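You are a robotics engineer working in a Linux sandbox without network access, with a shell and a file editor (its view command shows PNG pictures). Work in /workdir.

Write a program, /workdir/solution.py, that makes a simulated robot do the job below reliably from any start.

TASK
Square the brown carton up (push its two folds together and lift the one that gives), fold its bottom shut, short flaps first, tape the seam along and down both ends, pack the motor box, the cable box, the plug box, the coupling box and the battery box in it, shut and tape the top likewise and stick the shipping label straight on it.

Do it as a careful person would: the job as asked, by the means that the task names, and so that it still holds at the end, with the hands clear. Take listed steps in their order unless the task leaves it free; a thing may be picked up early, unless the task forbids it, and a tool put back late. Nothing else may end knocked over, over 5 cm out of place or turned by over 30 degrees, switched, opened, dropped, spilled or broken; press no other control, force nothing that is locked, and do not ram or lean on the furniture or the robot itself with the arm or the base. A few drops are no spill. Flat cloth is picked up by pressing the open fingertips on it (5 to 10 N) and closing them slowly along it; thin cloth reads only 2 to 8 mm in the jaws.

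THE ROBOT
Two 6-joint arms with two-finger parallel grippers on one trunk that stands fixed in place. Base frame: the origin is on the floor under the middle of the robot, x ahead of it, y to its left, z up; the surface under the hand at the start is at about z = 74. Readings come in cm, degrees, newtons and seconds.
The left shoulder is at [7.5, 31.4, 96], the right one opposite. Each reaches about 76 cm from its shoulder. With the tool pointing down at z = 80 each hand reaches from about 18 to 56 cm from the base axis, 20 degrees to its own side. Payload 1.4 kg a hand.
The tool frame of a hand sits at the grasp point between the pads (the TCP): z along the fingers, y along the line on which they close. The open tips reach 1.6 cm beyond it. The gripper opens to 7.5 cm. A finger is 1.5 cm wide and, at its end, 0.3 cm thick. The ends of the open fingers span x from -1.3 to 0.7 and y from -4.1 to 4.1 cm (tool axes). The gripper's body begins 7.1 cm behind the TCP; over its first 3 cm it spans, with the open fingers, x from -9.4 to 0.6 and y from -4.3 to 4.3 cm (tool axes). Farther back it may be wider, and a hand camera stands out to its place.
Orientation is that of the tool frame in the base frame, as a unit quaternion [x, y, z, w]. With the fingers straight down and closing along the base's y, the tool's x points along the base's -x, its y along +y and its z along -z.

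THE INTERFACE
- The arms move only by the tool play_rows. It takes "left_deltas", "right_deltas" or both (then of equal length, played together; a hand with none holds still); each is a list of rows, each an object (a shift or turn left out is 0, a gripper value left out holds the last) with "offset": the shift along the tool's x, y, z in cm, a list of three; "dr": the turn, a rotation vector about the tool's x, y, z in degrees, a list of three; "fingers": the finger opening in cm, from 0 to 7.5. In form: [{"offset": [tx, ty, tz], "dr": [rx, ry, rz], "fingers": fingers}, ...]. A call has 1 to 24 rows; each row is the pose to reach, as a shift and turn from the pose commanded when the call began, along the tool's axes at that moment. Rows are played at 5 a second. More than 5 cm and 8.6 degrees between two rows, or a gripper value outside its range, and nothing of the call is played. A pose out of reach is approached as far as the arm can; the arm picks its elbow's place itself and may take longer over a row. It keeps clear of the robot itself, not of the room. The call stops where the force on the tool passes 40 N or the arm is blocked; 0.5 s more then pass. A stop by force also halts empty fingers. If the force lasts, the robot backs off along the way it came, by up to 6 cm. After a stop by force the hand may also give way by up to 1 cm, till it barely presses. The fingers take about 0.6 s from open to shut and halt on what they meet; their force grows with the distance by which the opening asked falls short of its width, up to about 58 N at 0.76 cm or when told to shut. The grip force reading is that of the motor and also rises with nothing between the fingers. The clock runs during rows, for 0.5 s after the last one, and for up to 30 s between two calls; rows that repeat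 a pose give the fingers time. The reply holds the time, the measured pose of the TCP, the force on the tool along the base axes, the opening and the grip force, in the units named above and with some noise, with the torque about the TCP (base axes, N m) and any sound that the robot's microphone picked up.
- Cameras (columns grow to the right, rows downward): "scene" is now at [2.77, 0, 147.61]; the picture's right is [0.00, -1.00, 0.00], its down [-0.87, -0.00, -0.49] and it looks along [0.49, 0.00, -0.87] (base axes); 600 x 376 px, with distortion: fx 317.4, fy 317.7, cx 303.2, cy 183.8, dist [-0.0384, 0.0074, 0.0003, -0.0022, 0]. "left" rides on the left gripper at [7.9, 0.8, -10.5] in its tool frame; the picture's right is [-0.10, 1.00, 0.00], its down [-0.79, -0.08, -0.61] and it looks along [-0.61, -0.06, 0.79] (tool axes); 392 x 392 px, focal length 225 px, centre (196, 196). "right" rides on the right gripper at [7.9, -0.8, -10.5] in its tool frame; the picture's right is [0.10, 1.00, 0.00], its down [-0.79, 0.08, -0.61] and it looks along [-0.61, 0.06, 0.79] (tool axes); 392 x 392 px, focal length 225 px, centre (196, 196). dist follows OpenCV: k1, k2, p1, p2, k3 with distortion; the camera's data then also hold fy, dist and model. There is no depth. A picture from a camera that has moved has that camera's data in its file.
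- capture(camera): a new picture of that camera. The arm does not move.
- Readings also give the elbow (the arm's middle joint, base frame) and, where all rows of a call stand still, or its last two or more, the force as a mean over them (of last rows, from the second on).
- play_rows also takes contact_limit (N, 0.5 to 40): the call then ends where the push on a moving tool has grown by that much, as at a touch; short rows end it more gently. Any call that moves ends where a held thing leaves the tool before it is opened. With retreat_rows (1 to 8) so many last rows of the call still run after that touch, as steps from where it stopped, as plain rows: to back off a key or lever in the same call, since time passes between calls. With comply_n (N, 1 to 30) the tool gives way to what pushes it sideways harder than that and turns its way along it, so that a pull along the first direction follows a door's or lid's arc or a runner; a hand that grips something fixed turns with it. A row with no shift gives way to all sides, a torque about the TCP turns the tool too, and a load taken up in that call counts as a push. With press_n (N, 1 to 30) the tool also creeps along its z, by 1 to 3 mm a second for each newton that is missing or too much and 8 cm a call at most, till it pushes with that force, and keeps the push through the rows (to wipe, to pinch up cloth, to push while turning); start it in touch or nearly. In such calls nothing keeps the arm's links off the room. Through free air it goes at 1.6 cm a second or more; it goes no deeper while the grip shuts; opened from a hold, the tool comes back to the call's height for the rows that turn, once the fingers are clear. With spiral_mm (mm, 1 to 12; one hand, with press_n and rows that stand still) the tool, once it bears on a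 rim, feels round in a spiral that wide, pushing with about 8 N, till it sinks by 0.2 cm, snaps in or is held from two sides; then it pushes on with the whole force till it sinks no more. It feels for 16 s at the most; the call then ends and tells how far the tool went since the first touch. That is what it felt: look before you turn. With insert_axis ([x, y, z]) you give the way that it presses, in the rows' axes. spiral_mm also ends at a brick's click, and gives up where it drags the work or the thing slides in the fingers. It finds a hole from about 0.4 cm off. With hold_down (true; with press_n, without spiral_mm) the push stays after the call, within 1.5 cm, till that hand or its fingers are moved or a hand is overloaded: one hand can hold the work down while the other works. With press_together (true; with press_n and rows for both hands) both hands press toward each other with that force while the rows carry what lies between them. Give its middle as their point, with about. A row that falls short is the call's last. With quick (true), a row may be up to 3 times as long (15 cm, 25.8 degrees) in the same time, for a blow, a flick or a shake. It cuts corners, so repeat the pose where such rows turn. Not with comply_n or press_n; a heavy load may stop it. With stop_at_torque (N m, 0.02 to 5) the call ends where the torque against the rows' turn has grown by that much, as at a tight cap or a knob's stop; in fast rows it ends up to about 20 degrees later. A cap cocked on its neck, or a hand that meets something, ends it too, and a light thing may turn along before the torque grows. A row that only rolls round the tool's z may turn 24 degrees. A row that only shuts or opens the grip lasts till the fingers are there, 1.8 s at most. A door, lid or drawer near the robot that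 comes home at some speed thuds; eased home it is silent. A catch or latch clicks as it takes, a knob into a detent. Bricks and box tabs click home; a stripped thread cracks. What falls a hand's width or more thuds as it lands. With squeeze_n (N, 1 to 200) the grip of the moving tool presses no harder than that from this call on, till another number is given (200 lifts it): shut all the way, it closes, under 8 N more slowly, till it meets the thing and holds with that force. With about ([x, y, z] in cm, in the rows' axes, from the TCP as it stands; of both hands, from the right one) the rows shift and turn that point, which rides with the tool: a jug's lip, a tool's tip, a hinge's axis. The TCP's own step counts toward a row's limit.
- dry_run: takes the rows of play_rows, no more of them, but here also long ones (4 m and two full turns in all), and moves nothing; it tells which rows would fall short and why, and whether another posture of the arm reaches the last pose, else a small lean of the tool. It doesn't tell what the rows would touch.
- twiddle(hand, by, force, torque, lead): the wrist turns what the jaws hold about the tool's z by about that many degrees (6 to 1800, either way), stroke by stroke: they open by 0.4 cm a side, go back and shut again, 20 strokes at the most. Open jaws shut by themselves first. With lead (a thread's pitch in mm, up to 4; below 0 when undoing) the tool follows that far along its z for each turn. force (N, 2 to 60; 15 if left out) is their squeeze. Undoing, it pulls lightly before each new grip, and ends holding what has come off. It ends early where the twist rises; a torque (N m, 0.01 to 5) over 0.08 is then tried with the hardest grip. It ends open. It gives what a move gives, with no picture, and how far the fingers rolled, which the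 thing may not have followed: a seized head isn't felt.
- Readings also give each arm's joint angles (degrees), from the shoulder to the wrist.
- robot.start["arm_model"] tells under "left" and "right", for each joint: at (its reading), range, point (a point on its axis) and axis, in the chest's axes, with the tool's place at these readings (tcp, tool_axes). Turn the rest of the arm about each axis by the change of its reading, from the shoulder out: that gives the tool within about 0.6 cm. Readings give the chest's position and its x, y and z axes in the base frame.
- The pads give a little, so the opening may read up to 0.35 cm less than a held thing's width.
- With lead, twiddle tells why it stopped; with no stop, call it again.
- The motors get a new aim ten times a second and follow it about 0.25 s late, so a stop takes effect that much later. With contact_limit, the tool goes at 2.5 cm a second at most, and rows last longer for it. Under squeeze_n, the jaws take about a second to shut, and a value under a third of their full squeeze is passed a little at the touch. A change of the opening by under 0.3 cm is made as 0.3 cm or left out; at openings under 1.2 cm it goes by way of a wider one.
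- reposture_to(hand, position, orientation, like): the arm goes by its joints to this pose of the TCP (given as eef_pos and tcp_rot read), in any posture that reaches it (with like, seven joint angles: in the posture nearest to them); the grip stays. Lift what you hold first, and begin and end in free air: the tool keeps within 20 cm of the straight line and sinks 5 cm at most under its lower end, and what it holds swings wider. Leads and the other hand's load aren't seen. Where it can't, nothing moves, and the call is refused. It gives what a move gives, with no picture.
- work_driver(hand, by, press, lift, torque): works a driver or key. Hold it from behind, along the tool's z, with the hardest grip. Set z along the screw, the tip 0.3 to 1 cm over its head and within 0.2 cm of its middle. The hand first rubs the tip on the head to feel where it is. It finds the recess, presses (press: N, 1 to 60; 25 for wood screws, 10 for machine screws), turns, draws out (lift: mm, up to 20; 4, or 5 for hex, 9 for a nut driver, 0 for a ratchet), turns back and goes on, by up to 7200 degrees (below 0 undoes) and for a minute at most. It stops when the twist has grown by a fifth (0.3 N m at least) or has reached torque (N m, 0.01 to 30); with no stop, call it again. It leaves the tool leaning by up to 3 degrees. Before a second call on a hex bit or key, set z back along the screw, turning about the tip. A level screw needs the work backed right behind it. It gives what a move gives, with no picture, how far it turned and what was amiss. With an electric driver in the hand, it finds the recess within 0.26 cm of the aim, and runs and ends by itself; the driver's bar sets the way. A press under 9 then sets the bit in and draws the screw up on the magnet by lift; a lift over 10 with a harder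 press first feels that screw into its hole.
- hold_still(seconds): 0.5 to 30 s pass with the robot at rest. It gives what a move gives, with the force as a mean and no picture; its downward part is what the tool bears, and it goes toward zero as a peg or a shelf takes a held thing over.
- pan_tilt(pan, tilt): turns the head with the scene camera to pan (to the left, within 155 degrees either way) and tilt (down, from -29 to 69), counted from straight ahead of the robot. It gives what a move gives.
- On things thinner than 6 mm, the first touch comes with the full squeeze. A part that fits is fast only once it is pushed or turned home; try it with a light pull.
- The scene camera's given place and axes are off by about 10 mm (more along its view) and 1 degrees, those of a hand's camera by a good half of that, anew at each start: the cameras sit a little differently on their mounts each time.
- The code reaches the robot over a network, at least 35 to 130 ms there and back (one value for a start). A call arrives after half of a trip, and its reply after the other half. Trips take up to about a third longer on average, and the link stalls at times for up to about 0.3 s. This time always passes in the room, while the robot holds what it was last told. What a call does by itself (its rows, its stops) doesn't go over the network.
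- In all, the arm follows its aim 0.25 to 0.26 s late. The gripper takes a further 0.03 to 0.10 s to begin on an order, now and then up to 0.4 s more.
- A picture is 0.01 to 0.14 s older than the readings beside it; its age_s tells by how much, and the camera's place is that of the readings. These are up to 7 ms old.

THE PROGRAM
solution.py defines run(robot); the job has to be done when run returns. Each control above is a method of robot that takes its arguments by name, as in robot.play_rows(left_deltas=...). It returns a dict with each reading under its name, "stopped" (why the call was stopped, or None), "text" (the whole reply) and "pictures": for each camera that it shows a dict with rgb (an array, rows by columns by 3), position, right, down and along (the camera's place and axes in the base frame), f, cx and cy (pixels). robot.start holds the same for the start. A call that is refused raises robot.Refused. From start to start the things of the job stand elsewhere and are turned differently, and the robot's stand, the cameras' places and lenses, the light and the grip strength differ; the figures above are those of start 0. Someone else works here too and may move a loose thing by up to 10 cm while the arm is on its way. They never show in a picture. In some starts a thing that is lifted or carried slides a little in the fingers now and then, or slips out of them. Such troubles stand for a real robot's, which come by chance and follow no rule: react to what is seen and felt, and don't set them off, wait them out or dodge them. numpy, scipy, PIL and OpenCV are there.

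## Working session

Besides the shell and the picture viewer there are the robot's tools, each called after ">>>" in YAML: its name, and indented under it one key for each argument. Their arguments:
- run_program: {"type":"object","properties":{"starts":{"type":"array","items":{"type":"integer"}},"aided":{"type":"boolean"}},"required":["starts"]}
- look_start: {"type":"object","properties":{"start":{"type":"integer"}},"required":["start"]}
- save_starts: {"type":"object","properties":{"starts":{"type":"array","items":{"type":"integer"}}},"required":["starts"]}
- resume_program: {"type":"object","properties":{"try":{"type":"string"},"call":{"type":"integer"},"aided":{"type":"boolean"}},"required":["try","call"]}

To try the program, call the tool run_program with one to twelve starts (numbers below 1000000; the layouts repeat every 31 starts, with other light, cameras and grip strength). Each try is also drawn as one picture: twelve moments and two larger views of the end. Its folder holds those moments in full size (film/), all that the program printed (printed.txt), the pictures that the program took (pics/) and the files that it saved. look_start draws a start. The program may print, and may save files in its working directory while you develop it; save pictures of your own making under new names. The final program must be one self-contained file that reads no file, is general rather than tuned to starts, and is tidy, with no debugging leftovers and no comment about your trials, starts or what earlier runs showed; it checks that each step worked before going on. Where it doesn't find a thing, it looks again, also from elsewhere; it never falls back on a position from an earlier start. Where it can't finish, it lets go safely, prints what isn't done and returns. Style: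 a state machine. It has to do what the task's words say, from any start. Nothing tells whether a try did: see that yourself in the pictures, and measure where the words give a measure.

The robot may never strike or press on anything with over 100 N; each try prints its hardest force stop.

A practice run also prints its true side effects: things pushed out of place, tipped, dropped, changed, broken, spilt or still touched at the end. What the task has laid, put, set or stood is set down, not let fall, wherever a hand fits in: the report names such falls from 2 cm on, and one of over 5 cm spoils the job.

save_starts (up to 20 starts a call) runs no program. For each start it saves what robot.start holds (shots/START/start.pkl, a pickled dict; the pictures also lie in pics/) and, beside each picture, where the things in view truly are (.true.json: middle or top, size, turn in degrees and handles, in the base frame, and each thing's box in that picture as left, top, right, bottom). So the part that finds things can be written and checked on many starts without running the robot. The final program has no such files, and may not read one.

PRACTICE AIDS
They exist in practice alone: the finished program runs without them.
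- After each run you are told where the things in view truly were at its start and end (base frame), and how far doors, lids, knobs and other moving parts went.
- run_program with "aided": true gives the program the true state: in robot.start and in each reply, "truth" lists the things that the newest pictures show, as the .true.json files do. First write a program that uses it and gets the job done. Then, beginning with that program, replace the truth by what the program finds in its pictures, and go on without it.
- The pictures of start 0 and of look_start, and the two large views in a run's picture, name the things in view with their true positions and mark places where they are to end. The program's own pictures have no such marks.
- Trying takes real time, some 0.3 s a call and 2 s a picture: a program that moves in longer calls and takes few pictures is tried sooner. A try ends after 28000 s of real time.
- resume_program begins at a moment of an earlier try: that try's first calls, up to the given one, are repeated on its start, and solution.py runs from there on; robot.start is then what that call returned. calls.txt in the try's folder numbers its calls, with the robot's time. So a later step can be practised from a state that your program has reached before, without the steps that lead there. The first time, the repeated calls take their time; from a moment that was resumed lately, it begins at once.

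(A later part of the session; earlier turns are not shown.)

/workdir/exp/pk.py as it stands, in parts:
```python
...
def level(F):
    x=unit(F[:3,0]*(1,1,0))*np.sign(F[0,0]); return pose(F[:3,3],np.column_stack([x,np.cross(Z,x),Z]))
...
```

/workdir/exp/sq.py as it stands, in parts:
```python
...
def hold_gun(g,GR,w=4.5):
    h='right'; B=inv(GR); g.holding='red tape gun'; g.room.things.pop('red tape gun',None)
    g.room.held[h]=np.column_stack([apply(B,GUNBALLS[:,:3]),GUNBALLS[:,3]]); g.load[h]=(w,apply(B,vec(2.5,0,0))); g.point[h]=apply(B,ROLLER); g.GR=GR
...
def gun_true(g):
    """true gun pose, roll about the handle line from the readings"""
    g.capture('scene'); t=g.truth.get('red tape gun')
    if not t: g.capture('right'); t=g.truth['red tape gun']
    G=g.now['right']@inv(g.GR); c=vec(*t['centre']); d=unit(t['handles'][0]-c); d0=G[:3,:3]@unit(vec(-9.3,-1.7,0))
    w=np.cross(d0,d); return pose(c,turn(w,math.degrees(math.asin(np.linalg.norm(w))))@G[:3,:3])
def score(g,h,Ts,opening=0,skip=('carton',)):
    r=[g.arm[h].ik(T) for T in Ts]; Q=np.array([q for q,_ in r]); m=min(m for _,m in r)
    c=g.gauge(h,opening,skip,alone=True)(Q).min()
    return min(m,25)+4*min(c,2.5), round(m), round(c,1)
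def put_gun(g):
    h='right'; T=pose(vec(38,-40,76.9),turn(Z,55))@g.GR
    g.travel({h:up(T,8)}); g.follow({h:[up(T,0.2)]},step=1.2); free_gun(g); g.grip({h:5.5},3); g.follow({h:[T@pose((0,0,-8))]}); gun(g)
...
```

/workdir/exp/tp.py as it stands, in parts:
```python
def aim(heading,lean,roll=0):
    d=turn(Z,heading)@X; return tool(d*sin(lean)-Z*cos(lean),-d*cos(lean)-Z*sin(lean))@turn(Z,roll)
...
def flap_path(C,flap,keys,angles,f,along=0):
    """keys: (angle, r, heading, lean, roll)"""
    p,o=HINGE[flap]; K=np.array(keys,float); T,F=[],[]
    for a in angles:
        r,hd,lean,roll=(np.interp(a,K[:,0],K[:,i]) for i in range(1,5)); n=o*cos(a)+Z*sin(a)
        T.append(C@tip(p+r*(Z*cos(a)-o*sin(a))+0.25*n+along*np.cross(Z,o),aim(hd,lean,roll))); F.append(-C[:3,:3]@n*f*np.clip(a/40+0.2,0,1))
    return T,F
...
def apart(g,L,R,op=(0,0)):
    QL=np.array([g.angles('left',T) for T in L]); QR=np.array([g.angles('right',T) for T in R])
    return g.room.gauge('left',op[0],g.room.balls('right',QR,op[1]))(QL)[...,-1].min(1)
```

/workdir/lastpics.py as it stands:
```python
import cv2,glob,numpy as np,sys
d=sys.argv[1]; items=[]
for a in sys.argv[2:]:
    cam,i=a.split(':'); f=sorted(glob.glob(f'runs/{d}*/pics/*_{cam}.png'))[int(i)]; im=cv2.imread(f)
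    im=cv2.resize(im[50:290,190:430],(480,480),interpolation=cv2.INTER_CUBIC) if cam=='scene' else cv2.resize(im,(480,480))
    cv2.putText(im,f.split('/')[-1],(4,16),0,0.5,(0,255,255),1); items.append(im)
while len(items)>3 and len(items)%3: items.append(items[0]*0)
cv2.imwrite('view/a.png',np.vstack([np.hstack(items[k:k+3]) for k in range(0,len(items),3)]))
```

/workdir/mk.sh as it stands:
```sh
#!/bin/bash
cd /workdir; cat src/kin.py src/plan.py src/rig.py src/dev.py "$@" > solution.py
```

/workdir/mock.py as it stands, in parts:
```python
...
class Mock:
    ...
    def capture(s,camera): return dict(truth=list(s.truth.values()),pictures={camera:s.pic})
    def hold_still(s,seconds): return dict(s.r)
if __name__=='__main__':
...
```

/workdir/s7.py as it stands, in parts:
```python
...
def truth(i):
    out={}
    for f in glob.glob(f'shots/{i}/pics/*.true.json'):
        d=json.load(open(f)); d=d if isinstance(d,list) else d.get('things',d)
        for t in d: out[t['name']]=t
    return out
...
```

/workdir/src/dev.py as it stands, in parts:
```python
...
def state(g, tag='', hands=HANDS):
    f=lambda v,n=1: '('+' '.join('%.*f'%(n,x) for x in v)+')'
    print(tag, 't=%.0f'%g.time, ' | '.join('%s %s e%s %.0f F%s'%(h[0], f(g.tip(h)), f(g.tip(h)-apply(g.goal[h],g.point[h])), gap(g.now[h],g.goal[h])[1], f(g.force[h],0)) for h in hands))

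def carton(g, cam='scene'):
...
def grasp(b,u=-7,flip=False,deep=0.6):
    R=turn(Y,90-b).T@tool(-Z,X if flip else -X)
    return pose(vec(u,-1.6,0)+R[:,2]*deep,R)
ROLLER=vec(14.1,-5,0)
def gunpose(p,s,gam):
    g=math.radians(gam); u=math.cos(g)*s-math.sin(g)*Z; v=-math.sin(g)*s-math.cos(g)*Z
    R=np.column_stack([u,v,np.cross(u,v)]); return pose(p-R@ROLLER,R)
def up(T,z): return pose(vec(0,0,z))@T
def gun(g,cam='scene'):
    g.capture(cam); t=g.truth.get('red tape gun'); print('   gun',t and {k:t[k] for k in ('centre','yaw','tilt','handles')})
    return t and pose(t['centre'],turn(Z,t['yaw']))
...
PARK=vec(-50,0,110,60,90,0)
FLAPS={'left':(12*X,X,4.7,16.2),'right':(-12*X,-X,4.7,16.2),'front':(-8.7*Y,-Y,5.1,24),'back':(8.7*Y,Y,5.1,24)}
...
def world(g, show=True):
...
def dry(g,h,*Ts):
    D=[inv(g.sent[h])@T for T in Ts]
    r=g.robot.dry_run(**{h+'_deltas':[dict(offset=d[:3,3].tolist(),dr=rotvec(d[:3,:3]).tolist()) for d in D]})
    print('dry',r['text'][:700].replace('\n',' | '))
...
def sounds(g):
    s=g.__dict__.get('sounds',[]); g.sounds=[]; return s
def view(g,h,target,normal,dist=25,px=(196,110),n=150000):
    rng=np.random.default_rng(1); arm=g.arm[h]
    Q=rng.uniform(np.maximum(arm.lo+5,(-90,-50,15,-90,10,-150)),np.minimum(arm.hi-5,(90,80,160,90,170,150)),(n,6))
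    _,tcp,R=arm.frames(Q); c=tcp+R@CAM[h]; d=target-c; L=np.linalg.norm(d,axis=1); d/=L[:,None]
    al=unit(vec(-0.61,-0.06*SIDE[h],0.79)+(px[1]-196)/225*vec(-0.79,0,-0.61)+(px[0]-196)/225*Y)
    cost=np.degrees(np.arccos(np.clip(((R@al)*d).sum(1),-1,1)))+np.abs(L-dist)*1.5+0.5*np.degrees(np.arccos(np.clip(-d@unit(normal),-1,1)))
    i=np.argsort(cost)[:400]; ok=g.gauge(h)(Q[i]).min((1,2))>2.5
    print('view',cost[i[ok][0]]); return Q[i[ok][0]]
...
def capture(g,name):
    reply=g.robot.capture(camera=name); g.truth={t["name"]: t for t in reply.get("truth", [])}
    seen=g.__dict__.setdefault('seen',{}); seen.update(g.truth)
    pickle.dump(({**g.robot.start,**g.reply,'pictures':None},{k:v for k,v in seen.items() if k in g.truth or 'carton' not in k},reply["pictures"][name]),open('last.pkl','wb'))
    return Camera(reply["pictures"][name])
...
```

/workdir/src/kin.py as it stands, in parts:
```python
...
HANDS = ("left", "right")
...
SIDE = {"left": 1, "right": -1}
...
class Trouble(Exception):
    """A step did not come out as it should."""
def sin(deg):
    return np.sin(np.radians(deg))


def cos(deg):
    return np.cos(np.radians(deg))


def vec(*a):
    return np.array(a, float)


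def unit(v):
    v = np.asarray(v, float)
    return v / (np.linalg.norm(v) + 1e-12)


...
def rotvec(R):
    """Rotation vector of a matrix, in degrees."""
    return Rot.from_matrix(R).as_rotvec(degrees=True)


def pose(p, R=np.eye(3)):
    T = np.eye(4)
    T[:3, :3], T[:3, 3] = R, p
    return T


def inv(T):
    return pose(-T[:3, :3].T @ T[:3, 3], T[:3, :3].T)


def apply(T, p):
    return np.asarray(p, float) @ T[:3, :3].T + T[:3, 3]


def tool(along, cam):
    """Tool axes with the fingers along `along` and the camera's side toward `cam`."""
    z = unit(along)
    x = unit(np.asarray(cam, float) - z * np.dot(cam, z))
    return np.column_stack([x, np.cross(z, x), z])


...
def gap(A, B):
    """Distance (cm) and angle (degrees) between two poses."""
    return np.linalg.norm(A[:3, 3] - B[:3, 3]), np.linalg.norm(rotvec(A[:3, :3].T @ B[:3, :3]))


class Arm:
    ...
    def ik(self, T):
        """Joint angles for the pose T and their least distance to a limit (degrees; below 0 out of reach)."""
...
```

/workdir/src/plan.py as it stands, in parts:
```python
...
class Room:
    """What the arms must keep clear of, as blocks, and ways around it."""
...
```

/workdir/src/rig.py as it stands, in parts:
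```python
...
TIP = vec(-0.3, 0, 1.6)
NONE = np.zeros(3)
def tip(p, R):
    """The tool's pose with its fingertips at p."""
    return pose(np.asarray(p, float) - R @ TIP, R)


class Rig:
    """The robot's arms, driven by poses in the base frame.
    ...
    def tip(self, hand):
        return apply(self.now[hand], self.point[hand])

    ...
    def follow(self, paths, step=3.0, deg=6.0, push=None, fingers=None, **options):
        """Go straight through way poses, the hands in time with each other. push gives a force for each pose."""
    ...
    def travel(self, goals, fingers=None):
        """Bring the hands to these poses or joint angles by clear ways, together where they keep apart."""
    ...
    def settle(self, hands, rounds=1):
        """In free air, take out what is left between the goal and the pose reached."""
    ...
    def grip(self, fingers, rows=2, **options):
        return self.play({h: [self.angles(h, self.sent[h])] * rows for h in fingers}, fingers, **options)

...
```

>>> resume_program:
  try: "runs/054_start48"
  call: 365
  aided: true

```text
start 48: the program ran to its end; ended at 606 s after 23 calls; force stops 0; side effects: pk carton left top is still touched; pk carton back top is still touched; pk carton is still touched; pk carton right top is still touched; cable box was let fall 3 cm into its place; picture: runs/055_start48/film.png
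truly, at the start (base frame, cm): brown carton middle [39.0, 8.5, 74.2], turned -90.0 degrees; motor box middle [26.4, 36.3, 76.1], turned -177.0 degrees; brown carton inside top [34.5, 8.5, 82.8], turned -90.0 degrees; cable box middle [61.4, 12.4, 75.8], turned 146.0 degrees; plug box middle [38.8, 33.5, 75.6], turned -85.0 degrees; coupling box middle [60.5, 40.1, 76.0], turned -95.0 degrees; battery box middle [65.4, 28.4, 75.3], turned -27.0 degrees; shipping label middle [64.5, -33.0, 81.5], turned -90.0 degrees; brown carton back bottom flap middle [29.6, -8.5, 75.2], turned to 0.0 degrees (shut 90.0, open 0.0); brown carton front bottom flap middle [29.6, 8.5, 74.2], turned to 0.0 degrees (shut 90.0, open 0.0); brown carton left bottom flap middle [30.0, 12.0, 74.9], turned to 0.0 degrees (shut 90.0, open 0.0); brown carton back wall middle [39.0, -8.5, 75.2], turned to 178.0 degrees (shut 90.0, open 0.0); brown carton left wall middle [39.0, 12.0, 74.9], turned to 2.0 degrees (shut 90.0, open 0.0); brown carton left top flap middle [48.0, 12.0, 74.9], turned to 0.0 degrees (shut 90.0, open 0.0); brown carton back top flap middle [48.4, -8.5, 75.2], turned to 0.0 degrees (shut 90.0, open 0.0); brown carton front top flap middle [48.4, 8.5, 74.2], turned to 0.0 degrees (shut 90.0, open 0.0)
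truly, at the end (base frame, cm): brown carton middle [39.9, -8.3, 79.2], turned 144.0 degrees; motor box middle [42.9, 4.5, 76.8], turned 142.0 degrees; brown carton inside top [44.9, -1.2, 74.8], turned 144.0 degrees; cable box middle [37.9, 0.5, 76.5], turned 146.0 degrees; plug box middle [51.3, -2.1, 76.3], turned -33.0 degrees; coupling box middle [47.4, -6.8, 76.7], turned -34.0 degrees; shipping label middle [64.5, -33.0, 81.5], turned -90.0 degrees; brown carton left top flap middle [51.6, -6.2, 81.4], turned to 126.3 degrees (shut 90.0, open 0.0); brown carton back top flap middle [48.5, 5.0, 88.4], turned to 20.5 degrees (shut 90.0, open 0.0); brown carton left wall middle [54.6, -8.1, 79.2], turned to 87.7 degrees (shut 90.0, open 0.0); brown carton left bottom flap middle [51.0, -5.7, 74.5], turned to 89.7 degrees (shut 90.0, open 0.0); brown carton front bottom flap middle [42.4, -4.8, 74.2], turned to 90.0 degrees (shut 90.0, open 0.0); brown carton front top flap middle [39.8, -8.4, 88.6], turned to -1.4 degrees (shut 90.0, open 0.0); brown carton back bottom flap middle [46.9, 2.7, 74.2], turned to 90.0 degrees (shut 90.0, open 0.0); brown carton back wall middle [49.4, 6.2, 79.2], turned to 92.3 degrees (shut 90.0, open 0.0); brown carton right top flap middle [38.0, 3.9, 82.0], turned to 115.5 degrees (shut 90.0, open 0.0)
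truly, parts that move: brown carton back bottom flap turns from 90 (shut) to 0 (open) degrees: 0 at the start, 0 to 90 on the way, 90 at the end; brown carton front bottom flap turns from 90 (shut) to 0 (open) degrees: 0 at the start, 0 to 90 on the way, 90 at the end; brown carton left bottom flap turns from 90 (shut) to 0 (open) degrees: 0 at the start, 0 to 89.7 on the way, 89.7 at the end; brown carton back wall turns from 90 (shut) to 0 (open) degrees: 178 at the start, 92.3 to 178 on the way, 92.3 at the end; brown carton left wall turns from 90 (shut) to 0 (open) degrees: 2 at the start, 2 to 87.7 on the way, 87.7 at the end; brown carton left top flap turns from 90 (shut) to 0 (open) degrees: 0 at the start, 0 to 126.3 on the way, 126.3 at the end; brown carton back top flap turns from 90 (shut) to 0 (open) degrees: 0 at the start, 0 to 20.5 on the way, 20.5 at the end; brown carton front top flap turns from 90 (shut) to 0 (open) degrees: 0 at the start, -1.4 to 0 on the way, -1.4 at the end
     front [39.9, -8.2, 79.2] yaw 145.0 tilt 90; in [44.9, -1.1, 74.8] 145.0; bw=92 lw=88 bbf=90 fbf=90 lbf=90 btf=0 ftf=-1 ltf=116 rtf=107
0 cmd 0 flap 0.1 tip r 5.4 ang -4 F [10.37  5.78  0.2 ] [49.4, 6.3, 84.3]
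2 cmd 0.1 flap 1.1 tip r 5.3 ang -1 F [10.02  7.13 -0.1 ] [49.4, 6.3, 84.3]
4 cmd 1.1 flap 4.3 tip r 5.3 ang 3 F [ 9.42  7.8  -1.1 ] [49.4, 6.3, 84.3]
6 cmd 4.3 flap 8.6 tip r 5.3 ang 9 F [10.47 10.64 -0.4 ] [49.4, 6.3, 84.3]
8 cmd 8.6 flap 13.1 tip r 5.3 ang 14 F [ 6.78 10.83 -0.3 ] [49.4, 6.3, 84.3]
10 cmd 13.1 flap 20.4 tip r 5.4 ang 23 F [10.38 13.88  0.7 ] [49.4, 6.3, 84.3]
12 cmd 20.4 flap 20.4 tip r 5.4 ang 25 F [ 7.07 15.95  3.2 ] [49.4, 6.2, 84.3]
12 cmd 20.4 flap 20.4 tip r 5.4 ang 25 F [ 7.   15.87  3.42] [49.4, 6.2, 84.3]
12 cmd 20.4 flap 20.5 tip r 5.4 ang 25 F [ 6.98 15.    2.96] [49.4, 6.2, 84.3]
12 cmd 20.5 flap 20.5 tip r 5.4 ang 25 F [ 6.04 14.97  3.8 ] [49.4, 6.2, 84.3]
dry right hand would fall short: row 1, 2, 3 (row 1: the arm would meet the other arm; short by 7.0 cm and 9.0 degrees; another posture of the arm reaches the last pose)
dry every row is in reach
[ 3.7   2.92  2.19  1.52  0.93  0.42  0.04 -0.21] [ 5.88  5.15  4.46  3.68  2.69  1.71  0.74 -0.22]
```

```bash
cd /workdir && cat > exp/e28.py <<'E'
def run(robot):
    g = Rig(robot); g.room.things['trunk']=Room(g.arm).things['trunk']
    C=level(world(g)); a=C[:3,0]; n=C[:3,1]
    P=lambda z,lean=49: C@tip(vec(7.8,3.6,4.7+z),aim(0,lean,5))
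    g.travel({'left':P(8)},{'left':0}); g.point['left']=vec(3,0,-3)
    g.follow({'left':[P(4)]},step=1); g.settle(['left'])
    g.follow({'left':[P(0),P(-2.2),P(-2.2)]},step=1,push={'left':[-3*Z,-9*Z,-13*Z]}); state(g,'both',['left']); carton(g)
    keys=[(0,7.5,90,65,0),(90,7,90,45,0)]
    T,Fs=flap_path(C,'right',keys,[-3,8,20,35,48,60],7.5,5); Fs=[unit(f)*k for f,k in zip(Fs,(0,4,7.5,7.5,7.5,7.5))]; print(score(g,'right',T),apart(g,[P(-2.2)]*6,T))
    g.travel({'right':pose(-n*3)@T[0]},{'right':0}); g.follow({'right':T[:1]}); g.settle(['right']); state(g,'pre',['right'])
    dry(g,'right',*[pose(n*k)@T[-1] for k in range(0,9)])
    for i in (slice(1,3),slice(3,6)):
        ok=g.follow({'right':T[i]},step=1.2,push={'right':Fs[i]}); state(g,'55'); carton(g)
        if not ok: return
    g.follow({'left':[P(-1),P(4),pose(n*3)@P(10)]},push={'left':NONE},step=1.5); carton(g); g.point['left']=TIP
    T2,Fs=flap_path(C,'right',keys,np.linspace(70,90,3),7,5); g.follow({'right':T2},step=1.2,push={'right':Fs}); g.follow({'right':T2[-1:]},push={'right':-14*Z}); C=level(world(g))
    keys2=[(0,7.5,-50,65,0),(90,7,-50,45,0)]
    T,Fs=flap_path(C,'left',keys2,[-3,8,20,35,50,65,80,91],7.5,1); Fs=[unit(f)*k for f,k in zip(Fs,(0,4)+(7.5,)*6)]; print(score(g,'left',T),apart(g,T,[g.goal['right']]*8))
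    g.travel({'left':pose(n*3)@T[0]}); g.follow({'left':T[:1]}); g.settle(['left']); ok=g.follow({'left':T[1:]},step=1.2,push={'left':Fs[1:]}); state(g,'shut'); carton(g)
    if not ok: return
    g.follow({h:[g.goal[h]] for h in HANDS},push={h:-10*Z for h in HANDS}); g.robot.hold_still(seconds=3); carton(g)
    A=np.linspace(92,20,5)
    g.follow({'left':flap_path(C,'left',keys2,A,0,1)[0],'right':flap_path(C,'right',keys,A,0,5)[0]},push={h:NONE for h in HANDS},step=2)
    g.follow({h:[pose(SIDE[h]*4*C[:3,1]+2*Z)@g.goal[h]] for h in HANDS}); world(g)
E
./mk.sh exp/sq.py exp/pk.py exp/tp.py exp/e28.py; sed -i 's/    def hold_still(s,seconds)/    def dry_run(s,**k): return dict(text="")\n    def hold_still(s,seconds)/' mock.py; python3 mock.py 051 | grep -v front
```

```text
both t=560 l (43.7 4.9 75.1) e(-5.0 4.0 -7.2) 16 F(4 3 1)
(35.0, 36, np.float64(7.8)) [7.76 6.36 4.99 3.74 2.95 2.21]
pre t=565 r (42.0 -11.5 91.5) e(-1.3 0.0 -0.1) 2 F(-10 5 -1)
dry 
55 t=567 l (43.7 4.9 75.1) e(-5.0 4.0 -7.2) 16 F(4 3 1) | r (45.4 -8.0 91.4) e(0.4 1.1 0.3) 2 F(-10 5 -1)
55 t=569 l (43.7 4.9 75.1) e(-5.0 4.0 -7.2) 16 F(4 3 1) | r (45.6 -6.8 84.8) e(-1.6 -0.8 -3.2) 6 F(-10 5 -1)
(35.0, 27, np.float64(5.1)) [12.3  11.02  9.85  8.45  7.41  6.55  5.31  4.71]
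shut t=584 l (43.2 3.1 79.7) e(-1.6 2.1 -4.5) 9 F(4 3 1) | r (40.9 -9.8 76.9) e(-6.8 -4.6 -7.5) 21 F(-10 5 -1)
```

>>> resume_program:
  try: "runs/053_start48"
  call: 357
  aided: true

```text
start 48: the program ran to its end; ended at 627 s after 30 calls; force stops 0; side effects: cable box was let fall 3 cm into its place; picture: runs/056_start48/film.png
truly, at the start (base frame, cm): brown carton middle [39.0, 8.5, 74.2], turned -90.0 degrees; motor box middle [26.4, 36.3, 76.1], turned -177.0 degrees; brown carton inside top [34.5, 8.5, 82.8], turned -90.0 degrees; cable box middle [61.4, 12.4, 75.8], turned 146.0 degrees; plug box middle [38.8, 33.5, 75.6], turned -85.0 degrees; coupling box middle [60.5, 40.1, 76.0], turned -95.0 degrees; battery box middle [65.4, 28.4, 75.3], turned -27.0 degrees; shipping label middle [64.5, -33.0, 81.5], turned -90.0 degrees; brown carton back bottom flap middle [29.6, -8.5, 75.2], turned to 0.0 degrees (shut 90.0, open 0.0); brown carton front bottom flap middle [29.6, 8.5, 74.2], turned to 0.0 degrees (shut 90.0, open 0.0); brown carton left bottom flap middle [30.0, 12.0, 74.9], turned to 0.0 degrees (shut 90.0, open 0.0); brown carton back wall middle [39.0, -8.5, 75.2], turned to 178.0 degrees (shut 90.0, open 0.0); brown carton left wall middle [39.0, 12.0, 74.9], turned to 2.0 degrees (shut 90.0, open 0.0); brown carton left top flap middle [48.0, 12.0, 74.9], turned to 0.0 degrees (shut 90.0, open 0.0); brown carton back top flap middle [48.4, -8.5, 75.2], turned to 0.0 degrees (shut 90.0, open 0.0); brown carton front top flap middle [48.4, 8.5, 74.2], turned to 0.0 degrees (shut 90.0, open 0.0)
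truly, at the end (base frame, cm): brown carton middle [39.9, -8.2, 79.2], turned 145.0 degrees; motor box middle [42.9, 4.6, 76.8], turned 142.0 degrees; plug box middle [51.3, -2.0, 76.3], turned -33.0 degrees; shipping label middle [64.5, -33.0, 81.5], turned -90.0 degrees; brown carton back top flap middle [47.4, 3.5, 87.0], turned to 51.9 degrees (shut 90.0, open 0.0); brown carton front top flap middle [41.9, -5.4, 86.9], turned to 53.2 degrees (shut 90.0, open 0.0); brown carton back wall middle [49.4, 6.3, 79.2], turned to 92.3 degrees (shut 90.0, open 0.0); brown carton left top flap middle [51.0, -5.6, 84.0], turned to 88.9 degrees (shut 90.0, open 0.0); brown carton right top flap middle [38.3, 3.7, 84.0], turned to 88.9 degrees (shut 90.0, open 0.0); brown carton left wall middle [54.6, -8.0, 79.2], turned to 87.7 degrees (shut 90.0, open 0.0); brown carton right wall middle [34.7, 6.1, 79.2], turned to 87.7 degrees (shut 90.0, open 0.0); brown carton left bottom flap middle [51.0, -5.6, 74.5], turned to 89.7 degrees (shut 90.0, open 0.0); red tape gun middle [37.9, -39.6, 76.9], turned 55.0 degrees; carton leaflet middle [83.9, 8.0, 87.3], turned -90.0 degrees; label feeder middle [67.1, -33.0, 77.7], turned -90.0 degrees
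truly, parts that move: brown carton back bottom flap turns from 90 (shut) to 0 (open) degrees: 0 at the start, 0 to 90 on the way, 90 at the end; brown carton front bottom flap turns from 90 (shut) to 0 (open) degrees: 0 at the start, 0 to 90 on the way, 90 at the end; brown carton left bottom flap turns from 90 (shut) to 0 (open) degrees: 0 at the start, 0 to 89.7 on the way, 89.7 at the end; brown carton back wall turns from 90 (shut) to 0 (open) degrees: 178 at the start, 92.3 to 178 on the way, 92.3 at the end; brown carton left wall turns from 90 (shut) to 0 (open) degrees: 2 at the start, 2 to 87.7 on the way, 87.7 at the end; brown carton left top flap turns from 90 (shut) to 0 (open) degrees: 0 at the start, 0 to 126.3 on the way, 88.9 at the end; brown carton back top flap turns from 90 (shut) to 0 (open) degrees: 0 at the start, 0 to 90.3 on the way, 51.9 at the end; brown carton front top flap turns from 90 (shut) to 0 (open) degrees: 0 at the start, -1.4 to 90.3 on the way, 53.2 at the end
     front [39.9, -8.2, 79.2] yaw 145.0 tilt 90; in [44.9, -1.1, 74.8] 145.0; bw=92 lw=88 fbf=90 lbf=90 btf=0 ftf=-1 ltf=65 rtf=72
both t=592 l (48.6 0.8 82.6) e(-0.1 -0.2 0.4) 1 F(-2 3 21)
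     front [39.9, -8.2, 79.2] yaw 145.0 tilt 90; in [44.9, -1.1, 74.8] 145.0; bw=92 lw=88 bbf=90 fbf=90 lbf=90 btf=0 ftf=-1 ltf=115 rtf=101
(35.0, 36, np.float64(7.9)) [7.76 6.36 4.99 3.74 2.95 2.21]
pre t=600 r (43.8 -11.4 92.6) e(0.5 0.0 1.0) 2 F(1 1 -2)
dry right hand would fall short: row 8, 9 (row 8: the arm would meet the other arm; short by 1.0 cm and 0.0 degrees; no clear posture reaches the last pose from here; it does with the tool turned by [-5.0, 12.0, 8.0] degrees about the base axes)
55 t=602 l (48.4 0.9 81.4) e(-0.3 -0.1 -0.9) 1 F(2 0 14) | r (45.9 -8.8 92.4) e(0.9 0.3 1.3) 3 F(-8 -6 2)
     front [39.9, -8.2, 79.2] yaw 145.0 tilt 90; in [44.9, -1.1, 74.8] 145.0; bw=92 lw=88 bbf=90 fbf=90 lbf=90 btf=0 ftf=19 ltf=126 rtf=121
55 t=604 l (48.4 0.9 81.4) e(-0.3 -0.1 -0.9) 1 F(1 0 16) | r (48.3 -5.4 89.1) e(1.1 0.6 1.2) 4 F(-5 -3 4)
     front [39.9, -8.2, 79.2] yaw 145.0 tilt 90; in [44.9, -1.1, 74.8] 145.0; bw=92 lw=88 bbf=90 fbf=90 lbf=90 btf=0 ftf=56 ltf=126 rtf=121
     front [39.9, -8.2, 79.2] yaw 145.0 tilt 90; in [44.9, -1.1, 74.8] 145.0; bw=92 lw=88 bbf=90 fbf=90 lbf=90 btf=0 ftf=57 ltf=89 rtf=86
     front [39.9, -8.2, 79.2] yaw 145.0 tilt 90; in [44.9, -1.1, 74.8] 145.0; bw=92 lw=88 bbf=90 fbf=90 lbf=90 btf=0 ftf=90 ltf=90 rtf=90
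(35.0, 27, np.float64(5.1)) [12.3  11.02  9.85  8.46  7.41  6.55  5.31  4.71]
shut t=618 l (45.7 0.8 85.0) e(0.8 -0.2 0.7) 2 F(-6 3 7) | r (48.3 -5.4 84.3) e(0.6 -0.2 -0.1) 1 F(-3 -2 13)
     front [39.9, -8.2, 79.2] yaw 145.0 tilt 90; in [44.9, -1.1, 74.8] 145.0; bw=92 lw=88 bbf=90 fbf=90 lbf=90 btf=90 ftf=90 ltf=90 rtf=90
     front [39.9, -8.2, 79.2] yaw 145.0 tilt 90; in [44.9, -1.1, 74.8] 145.0; bw=92 lw=88 bbf=90 fbf=90 lbf=90 btf=90 ftf=90 ltf=90 rtf=90
     front [39.9, -8.2, 79.2] yaw 145.0 tilt 90; in [44.9, -1.1, 74.8] 145.0; bw=92 lw=88 rw=88 bbf=90 fbf=90 btf=52 ftf=53 ltf=89 rtf=89
```

```bash
cd /workdir
cat > exp/ta.py <<'E'
def regrip_gun(g):
    h='right'; G1=gun(g); world(g,False); GR=grasp(75,-5.5,True,1.2); T=G1@GR
    g.travel({h:T@pose((0,0,-8))},{h:5.5}); g.follow({h:[T]},step=1.5); g.grip({h:0},4,squeeze_n=200); hold_gun(g,GR); print(g.opening)
    g.follow({h:[up(T,10)]},step=1)
def tape(g,C,ztop):
    h='right'; s=-C[:3,0]; n=C[:3,1]; top=vec(*C[:2,3],ztop); S=pose(top,np.column_stack([s,np.cross(Z,s),Z]))
    G=lambda ds,dz,gam: gunpose(top+s*ds+Z*dz,s,gam)@g.GR
    def go(*steps):
        ok=g.follow({h:[G(*x[:3]) for x in steps]},step=1,deg=3,push={h:[s*x[3]+Z*x[4] for x in steps]}); hd=sounds(g)
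        T=inv(S)@gun_true(g); t=g.truth.get('brown carton inside')
        print(steps[-1],'roller',apply(inv(S),g.tip(h)),'true',apply(T,ROLLER),'%.0f'%math.degrees(math.atan2(-T[2,0],T[0,0])),hd,t and (t['top'],t['yaw']))
        if not ok: raise Trouble('stopped')
    print([round(g.arm[h].ik(G(*x))[1]) for x in ((-17,-4,92),(-13.5,2,92),(-4,1,100),(4,1,120),(11,1,148),(13.5,-5.5,150),(21,0,125))])
    g.travel({h:G(-17,-4.5,92)}); g.settle([h]); GR=inv(gun_true(g))@g.now[h]; print(gap(GR,g.GR),rotvec(g.GR[:3,:3].T@GR[:3,:3])); hold_gun(g,GR)
    L=lambda z,ds=7: tip(top+s*ds+Z*z,tool(-s*cos(55)-Z*sin(55),-Z))
    g.travel({'left':L(8)},{'left':7.5}); g.follow({'left':[L(4),L(0.1),L(0)]},step=1,push={'left':[NONE,-8*Z,-14*Z]}); state(g,'hold'); carton(g)
    go((-15,-5.3,92,0,0),(-13.6,-5.3,92,0,0),(-13.5,-5.3,92,6,0))
    go((-13.5,-1.5,92,6,2),(-13.5,0.5,92,5,2),(-13.0,1.8,94,3,2),(-11.5,1.8,96,1,0),(-11.5,1.25,96,2,-7))
    go((-8,1.25,100,2,-8),(-3,1.25,100,2,-8)); carton(g)
    g.follow({'left':[L(0),L(5),pose(n*14)@L(7)]},push={'left':NONE},step=2); g.grip({'left':0},1); carton(g)
    go((4,1.25,120,1,-8),(11,1.25,148,0,-7))
    L=lambda ds,dn,z: tip(top+ds*s+dn*n+Z*z,tool(vec(0,-sin(55),-cos(55)),-Z))
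    g.travel({'left':L(-3,8,4)}); g.follow({'left':[L(-1,1,1.5),L(-1,1,0.2),L(-1,1,0)]},step=1,push={'left':[NONE,NONE,-14*Z]}); state(g)
    go((12.3,1.25,150,0,-5),(13.3,0.6,150,-1,-3),(13.5,-1.5,150,-2,-1),(13.5,-1.8,150,-7,0))
    go((13.5,-5.5,150,-8,-1))
    go((13.5,-5.5,150,0,0),(17,-5.5,143,0,0),(23,-4,120,0,0))
    g.follow({'left':[up(g.goal['left'],5)]},push={'left':NONE})
E
cat > exp/e29.py <<'E'
def run(robot):
    g = Rig(robot); g.travel({'left':PARK,'right':PARK}); regrip_gun(g)
    C=level(world(g)); tape(g,C,84.5); world(g); g.travel({'left':PARK}); put_gun(g); g.travel({'right':PARK}); world(g)
E
./mk.sh exp/sq.py exp/pk.py exp/tp.py exp/ta.py exp/e29.py; python3 mock.py 056 | grep -v front | cut -c1-150; grep play_rows runs/056*/calls.txt | tail -1
```

```text
   gun {'centre': [37.9, -39.6, 76.9], 'yaw': 55.0, 'tilt': 0, 'handles': [[34.0, -48.3, 76.9]]}
{'left': 0.0, 'right': 0.0}
[44, 47, 63, 49, 44, 30, 49]
(np.float64(45.77948332504659), np.float64(86.20678932217585)) [ 19.65  82.58 -15.01]
hold t=659 l (34.4 6.6 78.8) e(-4.5 3.5 -5.7) 14 F(-9 -1 -2) | r (36.7 -24.7 75.7) e(-2.1 0.7 0.2) 4 F(4 2 0)
386 626.8 s play_rowsTraceback (most recent call last):
  File "/workdir/mock.py", line 20, in <module>
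    runpy.run_path('/workdir/solution.py')['run'](Mock(glob.glob('/workdir/runs/%s*'%sys.argv[1])[0]))
    ~~~~~~~~~~~~~~~~~~~~~~~~~~~~~~~~~~~~~~~~~~~~~^^^^^^^^^^^^^^^^^^^^^^^^^^^^^^^^^^^^^^^^^^^^^^^^^^^^^
  File "/workdir/solution.py", line 848, in run
    C=level(world(g)); tape(g,C,84.5); world(g); g.travel({'left':PARK}); put_gun(g); g.travel({'right':PARK}); world(g)
                       ~~~~^^^^^^^^^^
  File "/workdir/solution.py", line 835, in tape
    go((-15,-5.3,92,0,0),(-13.6,-5.3,92,0,0),(-13.5,-5.3,92,6,0))
    ~~^^^^^^^^^^^^^^^^^^^^^^^^^^^^^^^^^^^^^^^^^^^^^^^^^^^^^^^^^^^
  File "/workdir/solution.py", line 827, in go
    ok=g.follow({h:[G(*x[:3]) for x in steps]},step=1,deg=3,push={h:[s*x[3]+Z*x[4] for x in steps]}); hd=sounds(g)
  File "/workdir/solution.py", line 402, in follow
    angles[h].append(self.solve(h, blend(last[h][0], ends[h][0], t)))
                     ~~~~~~~~~~^^^^^^^^^^^^^^^^^^^^^^^^^^^^^^^^^^^^^
  File "/workdir/solution.py", line 388, in solve
    raise Trouble("the %s hand cannot reach %s" % (hand, T[:3, 3].round()))
<run_path>.Trouble: the right hand cannot reach [69. -8. 89.]
```

>>> resume_program:
  try: "runs/056_start48"
  call: 386
  aided: true

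```text
start 48: the program ran to its end; ended at 722 s after 48 calls; force stops 0; side effects: cable box was let fall 3 cm into its place; picture: runs/057_start48/film.png
truly, at the start (base frame, cm): brown carton middle [39.0, 8.5, 74.2], turned -90.0 degrees; motor box middle [26.4, 36.3, 76.1], turned -177.0 degrees; brown carton inside top [34.5, 8.5, 82.8], turned -90.0 degrees; cable box middle [61.4, 12.4, 75.8], turned 146.0 degrees; plug box middle [38.8, 33.5, 75.6], turned -85.0 degrees; coupling box middle [60.5, 40.1, 76.0], turned -95.0 degrees; battery box middle [65.4, 28.4, 75.3], turned -27.0 degrees; shipping label middle [64.5, -33.0, 81.5], turned -90.0 degrees; brown carton back bottom flap middle [29.6, -8.5, 75.2], turned to 0.0 degrees (shut 90.0, open 0.0); brown carton front bottom flap middle [29.6, 8.5, 74.2], turned to 0.0 degrees (shut 90.0, open 0.0); brown carton left bottom flap middle [30.0, 12.0, 74.9], turned to 0.0 degrees (shut 90.0, open 0.0); brown carton back wall middle [39.0, -8.5, 75.2], turned to 178.0 degrees (shut 90.0, open 0.0); brown carton left wall middle [39.0, 12.0, 74.9], turned to 2.0 degrees (shut 90.0, open 0.0); brown carton left top flap middle [48.0, 12.0, 74.9], turned to 0.0 degrees (shut 90.0, open 0.0); brown carton back top flap middle [48.4, -8.5, 75.2], turned to 0.0 degrees (shut 90.0, open 0.0); brown carton front top flap middle [48.4, 8.5, 74.2], turned to 0.0 degrees (shut 90.0, open 0.0)
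truly, at the end (base frame, cm): brown carton middle [39.9, -8.2, 79.2], turned 145.0 degrees; shipping label middle [64.5, -33.0, 81.5], turned -90.0 degrees; red tape gun middle [38.4, -39.8, 76.9], turned 55.0 degrees
truly, parts that move: brown carton back bottom flap turns from 90 (shut) to 0 (open) degrees: 0 at the start, 0 to 90 on the way, 90 at the end; brown carton front bottom flap turns from 90 (shut) to 0 (open) degrees: 0 at the start, 0 to 90 on the way, 90 at the end; brown carton left bottom flap turns from 90 (shut) to 0 (open) degrees: 0 at the start, 0 to 89.7 on the way, 89.7 at the end; brown carton back wall turns from 90 (shut) to 0 (open) degrees: 178 at the start, 92.3 to 178 on the way, 92.3 at the end; brown carton left wall turns from 90 (shut) to 0 (open) degrees: 2 at the start, 2 to 87.7 on the way, 87.7 at the end; brown carton left top flap turns from 90 (shut) to 0 (open) degrees: 0 at the start, 0 to 126.3 on the way, 90 at the end; brown carton back top flap turns from 90 (shut) to 0 (open) degrees: 0 at the start, 0 to 90.3 on the way, 90.3 at the end; brown carton front top flap turns from 90 (shut) to 0 (open) degrees: 0 at the start, -1.4 to 90.3 on the way, 90.2 at the end
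   gun {'centre': [37.9, -39.6, 76.9], 'yaw': 55.0, 'tilt': 0, 'handles': [[34.0, -48.3, 76.9]]}
{'left': 0.0, 'right': 2.19}
     front [39.9, -8.2, 79.2] yaw 145.0 tilt 90; in [44.9, -1.1, 74.8] 145.0; lw=88 fbf=90 lbf=90 ftf=53 ltf=89
[44, 47, 63, 49, 44, 30, 49]
(np.float64(0.08701287435159909), np.float64(5.733532600226179)) [-0.57  3.42  4.56]
hold t=660 l (38.6 2.4 84.7) e(-0.3 -0.7 0.2) 2 F(-1 1 18) | r (61.2 -10.7 80.3) e(0.7 0.1 0.6) 1 F(-9 -2 -5)
     front [39.9, -8.2, 79.2] yaw 145.0 tilt 90; in [44.9, -1.1, 74.8] 145.0; bw=92 rw=88 bbf=90 fbf=90 btf=90 ftf=90 ltf=90 rtf=90
(-13.5, -5.3, 92, 6, 0) roller [-12.95  -0.41  -5.49] true [-13.59  -0.35  -5.66] 92 ['rip'] ([44.9, -1.1, 74.8], 145.0)
(-11.5, 1.25, 96, 2, -7) roller [-9.82  0.03  1.06] true [-10.    -0.23   1.17] 94 ['snap, rip, rip'] ([44.9, -1.1, 74.8], 145.0)
(-3, 1.25, 100, 2, -8) roller [-1.42  0.15  1.  ] true [-1.74 -0.21  1.21] 99 ['rip, rip'] ([44.9, -1.1, 74.8], 145.0)
     front [39.9, -8.2, 79.2] yaw 145.0 tilt 90; in [44.9, -1.1, 74.8] 145.0; bw=92 rw=88 bbf=90 fbf=90 btf=90 ftf=90 ltf=90 rtf=90
     front [39.9, -8.2, 79.2] yaw 145.0 tilt 90; in [44.9, -1.1, 74.8] 145.0; bw=92 rw=88 bbf=90 fbf=90 btf=90 ftf=90 ltf=90 rtf=90
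(11, 1.25, 148, 0, -7) roller [10.87 -0.13  0.92] true [10.9  -0.31  1.11] 148 ['rip, rip, rip, rip', 'rip'] ([44.9, -1.1, 74.8], 145.0)
 t=688 l (47.1 -0.9 84.8) e(1.0 -0.2 0.3) 3 F(2 -0 15) | r (35.8 5.5 85.4) e(0.1 0.1 -0.3) 1 F(0 -6 1)
(13.5, -1.8, 150, -7, 0) roller [12.95  0.06 -1.97] true [13.61 -0.49 -2.07] 149 ['rip'] ([44.9, -1.1, 74.8], 145.0)
(13.5, -5.5, 150, -8, -1) roller [12.92  0.23 -5.84] true [13.63 -0.19 -5.9 ] 149 ['rip, snap, rip'] ([44.9, -1.1, 74.8], 145.0)
(23, -4, 120, 0, 0) roller [23.27 -0.89 -3.67] true [23.95 -1.09 -4.13] 119 ['snap'] ([44.9, -1.1, 74.8], 145.0)
     front [39.9, -8.2, 79.2] yaw 145.0 tilt 90; in [44.9, -1.1, 74.8] 145.0; bw=92 lw=88 rw=88 bbf=90 btf=90 ftf=90 ltf=90 rtf=90
   gun {'centre': [38.4, -39.8, 76.9], 'yaw': 55.0, 'tilt': 0, 'handles': [[34.5, -48.5, 76.9]]}
     front [39.9, -8.2, 79.2] yaw 145.0 tilt 90; in [44.9, -1.1, 74.8] 145.0;
```

```bash
cd /workdir && cat > exp/e30.py <<'E'
def run(robot):
    g = Rig(robot); C=level(world(g)); a=C[:3,0]; c=C[:3,3]
    g.travel({'left':view(g,'left',c-12*a+2*Z,-a+0.8*Z,18)},{'left':7.5}); g.capture('left'); g.travel({'left':PARK})
    g.travel({'right':view(g,'right',c+12*a+2*Z,a+0.8*Z,16)},{'right':7.5}); g.capture('right'); g.travel({'right':PARK}); g.capture('scene')
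    print({k:v for k,v in g.truth.items() if 'goal' in k or 'tape' in k or 'label' in k})
E
./mk.sh exp/sq.py exp/e30.py; grep play_rows runs/057*/calls.txt | tail -1
```

```text
433 722.0 s play_rows
```

>>> resume_program:
  try: "runs/057_start48"
  call: 433
  aided: true

```text
start 48: the program crashed; ended at 722 s after 0 calls; force stops 0; side effects: cable box was let fall 3 cm into its place; picture: runs/058_start48/film.png
truly, at the start (base frame, cm): brown carton middle [39.0, 8.5, 74.2], turned -90.0 degrees; motor box middle [26.4, 36.3, 76.1], turned -177.0 degrees; brown carton inside top [34.5, 8.5, 82.8], turned -90.0 degrees; cable box middle [61.4, 12.4, 75.8], turned 146.0 degrees; plug box middle [38.8, 33.5, 75.6], turned -85.0 degrees; coupling box middle [60.5, 40.1, 76.0], turned -95.0 degrees; battery box middle [65.4, 28.4, 75.3], turned -27.0 degrees; shipping label middle [64.5, -33.0, 81.5], turned -90.0 degrees; brown carton back bottom flap middle [29.6, -8.5, 75.2], turned to 0.0 degrees (shut 90.0, open 0.0); brown carton front bottom flap middle [29.6, 8.5, 74.2], turned to 0.0 degrees (shut 90.0, open 0.0); brown carton left bottom flap middle [30.0, 12.0, 74.9], turned to 0.0 degrees (shut 90.0, open 0.0); brown carton back wall middle [39.0, -8.5, 75.2], turned to 178.0 degrees (shut 90.0, open 0.0); brown carton left wall middle [39.0, 12.0, 74.9], turned to 2.0 degrees (shut 90.0, open 0.0); brown carton left top flap middle [48.0, 12.0, 74.9], turned to 0.0 degrees (shut 90.0, open 0.0); brown carton back top flap middle [48.4, -8.5, 75.2], turned to 0.0 degrees (shut 90.0, open 0.0); brown carton front top flap middle [48.4, 8.5, 74.2], turned to 0.0 degrees (shut 90.0, open 0.0)
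truly, at the end (base frame, cm): brown carton middle [39.9, -8.2, 79.2], turned 145.0 degrees; shipping label middle [64.5, -33.0, 81.5], turned -90.0 degrees; red tape gun middle [38.4, -39.8, 76.9], turned 55.0 degrees
truly, parts that move: brown carton back bottom flap turns from 90 (shut) to 0 (open) degrees: 0 at the start, 0 to 0 on the way, 0 at the end; brown carton front bottom flap turns from 90 (shut) to 0 (open) degrees: 0 at the start, 0 to 0 on the way, 0 at the end; brown carton left bottom flap turns from 90 (shut) to 0 (open) degrees: 0 at the start, 0 to 89.7 on the way, 89.7 at the end; brown carton back wall turns from 90 (shut) to 0 (open) degrees: 178 at the start, 92.3 to 178 on the way, 92.3 at the end; brown carton left wall turns from 90 (shut) to 0 (open) degrees: 2 at the start, 2 to 2 on the way, 2 at the end; brown carton left top flap turns from 90 (shut) to 0 (open) degrees: 0 at the start, 0 to 90 on the way, 90 at the end; brown carton back top flap turns from 90 (shut) to 0 (open) degrees: 0 at the start, 0 to 90.3 on the way, 90.3 at the end; brown carton front top flap turns from 90 (shut) to 0 (open) degrees: 0 at the start, 0 to 90.3 on the way, 90.2 at the end
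Traceback (most recent call last):
  File "solution.py", line 743, in run
    g = Rig(robot); C=level(world(g)); a=C[:3,0]; c=C[:3,3]
                      ^^^^^
NameError: name 'level' is not defined. Did you mean: 'eval'?
```

```bash
cd /workdir && python3 lastpics.py 058 left:-1 right:-1 scene:-1
```

```text
Traceback (most recent call last):
  File "/workdir/lastpics.py", line 4, in <module>
    cam,i=a.split(':'); f=sorted(glob.glob(f'runs/{d}*/pics/*_{cam}.png'))[int(i)]; im=cv2.imread(f)
                          ~~~~~~~~~~~~~~~~~~~~~~~~~~~~~~~~~~~~~~~~~~~~~~~~^^^^^^^^
IndexError: list index out of range
```

View /workdir/view/a.png

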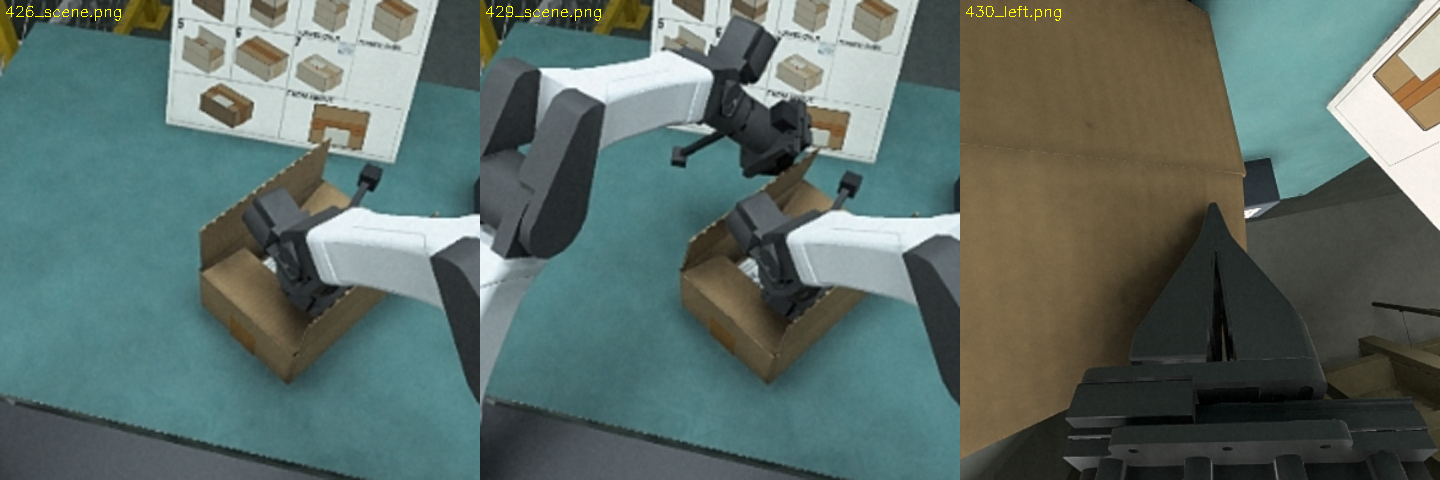

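```bash
cd /workdir && ./mk.sh exp/sq.py exp/pk.py exp/e30.py; python3 mock.py 057 | cut -c1-100
```

```text
     front [39.9, -8.2, 79.2] yaw 145.0 tilt 90; in [44.9, -1.1, 74.8] 145.0; 
view 14.898513751105316
view 28.900797838727158
{'shipping label': {'name': 'shipping label', 'centre': [64.5, -33.0, 81.5], 'size': [7.6, 11.4, 0.0
```

>>> resume_program:
  try: "runs/057_start48"
  call: 433
  aided: true

```text
start 48: the program ran to its end; ended at 745 s after 10 calls; force stops 0; side effects: cable box was let fall 3 cm into its place; picture: runs/059_start48/film.png
truly, at the start (base frame, cm): brown carton middle [39.0, 8.5, 74.2], turned -90.0 degrees; motor box middle [26.4, 36.3, 76.1], turned -177.0 degrees; brown carton inside top [34.5, 8.5, 82.8], turned -90.0 degrees; cable box middle [61.4, 12.4, 75.8], turned 146.0 degrees; plug box middle [38.8, 33.5, 75.6], turned -85.0 degrees; coupling box middle [60.5, 40.1, 76.0], turned -95.0 degrees; battery box middle [65.4, 28.4, 75.3], turned -27.0 degrees; shipping label middle [64.5, -33.0, 81.5], turned -90.0 degrees; brown carton back bottom flap middle [29.6, -8.5, 75.2], turned to 0.0 degrees (shut 90.0, open 0.0); brown carton front bottom flap middle [29.6, 8.5, 74.2], turned to 0.0 degrees (shut 90.0, open 0.0); brown carton left bottom flap middle [30.0, 12.0, 74.9], turned to 0.0 degrees (shut 90.0, open 0.0); brown carton back wall middle [39.0, -8.5, 75.2], turned to 178.0 degrees (shut 90.0, open 0.0); brown carton left wall middle [39.0, 12.0, 74.9], turned to 2.0 degrees (shut 90.0, open 0.0); brown carton left top flap middle [48.0, 12.0, 74.9], turned to 0.0 degrees (shut 90.0, open 0.0); brown carton back top flap middle [48.4, -8.5, 75.2], turned to 0.0 degrees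 (shut 90.0, open 0.0); brown carton front top flap middle [48.4, 8.5, 74.2], turned to 0.0 degrees (shut 90.0, open 0.0)
truly, at the end (base frame, cm): brown carton middle [39.9, -8.2, 79.2], turned 145.0 degrees; shipping label middle [64.5, -33.0, 81.5], turned -90.0 degrees; red tape gun middle [38.4, -39.8, 76.9], turned 55.0 degrees
truly, parts that move: brown carton back bottom flap turns from 90 (shut) to 0 (open) degrees: 0 at the start, 0 to 0 on the way, 0 at the end; brown carton front bottom flap turns from 90 (shut) to 0 (open) degrees: 0 at the start, 0 to 0 on the way, 0 at the end; brown carton left bottom flap turns from 90 (shut) to 0 (open) degrees: 0 at the start, 0 to 89.7 on the way, 89.7 at the end; brown carton back wall turns from 90 (shut) to 0 (open) degrees: 178 at the start, 92.3 to 178 on the way, 92.3 at the end; brown carton left wall turns from 90 (shut) to 0 (open) degrees: 2 at the start, 2 to 87.7 on the way, 87.7 at the end; brown carton left top flap turns from 90 (shut) to 0 (open) degrees: 0 at the start, 0 to 90 on the way, 90 at the end; brown carton back top flap turns from 90 (shut) to 0 (open) degrees: 0 at the start, 0 to 90.3 on the way, 90.3 at the end; brown carton front top flap turns from 90 (shut) to 0 (open) degrees: 0 at the start, 0 to 90.2 on the way, 90.2 at the end
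     front [39.9, -8.2, 79.2] yaw 145.0 tilt 90; 
no walls
view 15.163193965758044
view 28.831903352184874
{'shipping label': {'name': 'shipping label', 'centre': [64.5, -33.0, 81.5], 'size': [7.6, 11.4, 0.0], 'yaw': -90.0, 'tilt': 0, 'foot_top_z': [81.4, 81.6]}, 'red tape gun': {'name': 'red tape gun', 'centre': [38.4, -39.8, 76.9], 'size': [30.7, 12.5, 5.8], 'yaw': 55.0, 'tilt': 0, 'foot_top_z': [74.0, 79.8], 'handles': [[34.5, -48.5, 76.9]]}}
```

```bash
cd /workdir && python3 lastpics.py 059 left:-1 right:-1 scene:-1
```

```text
(no output)
```

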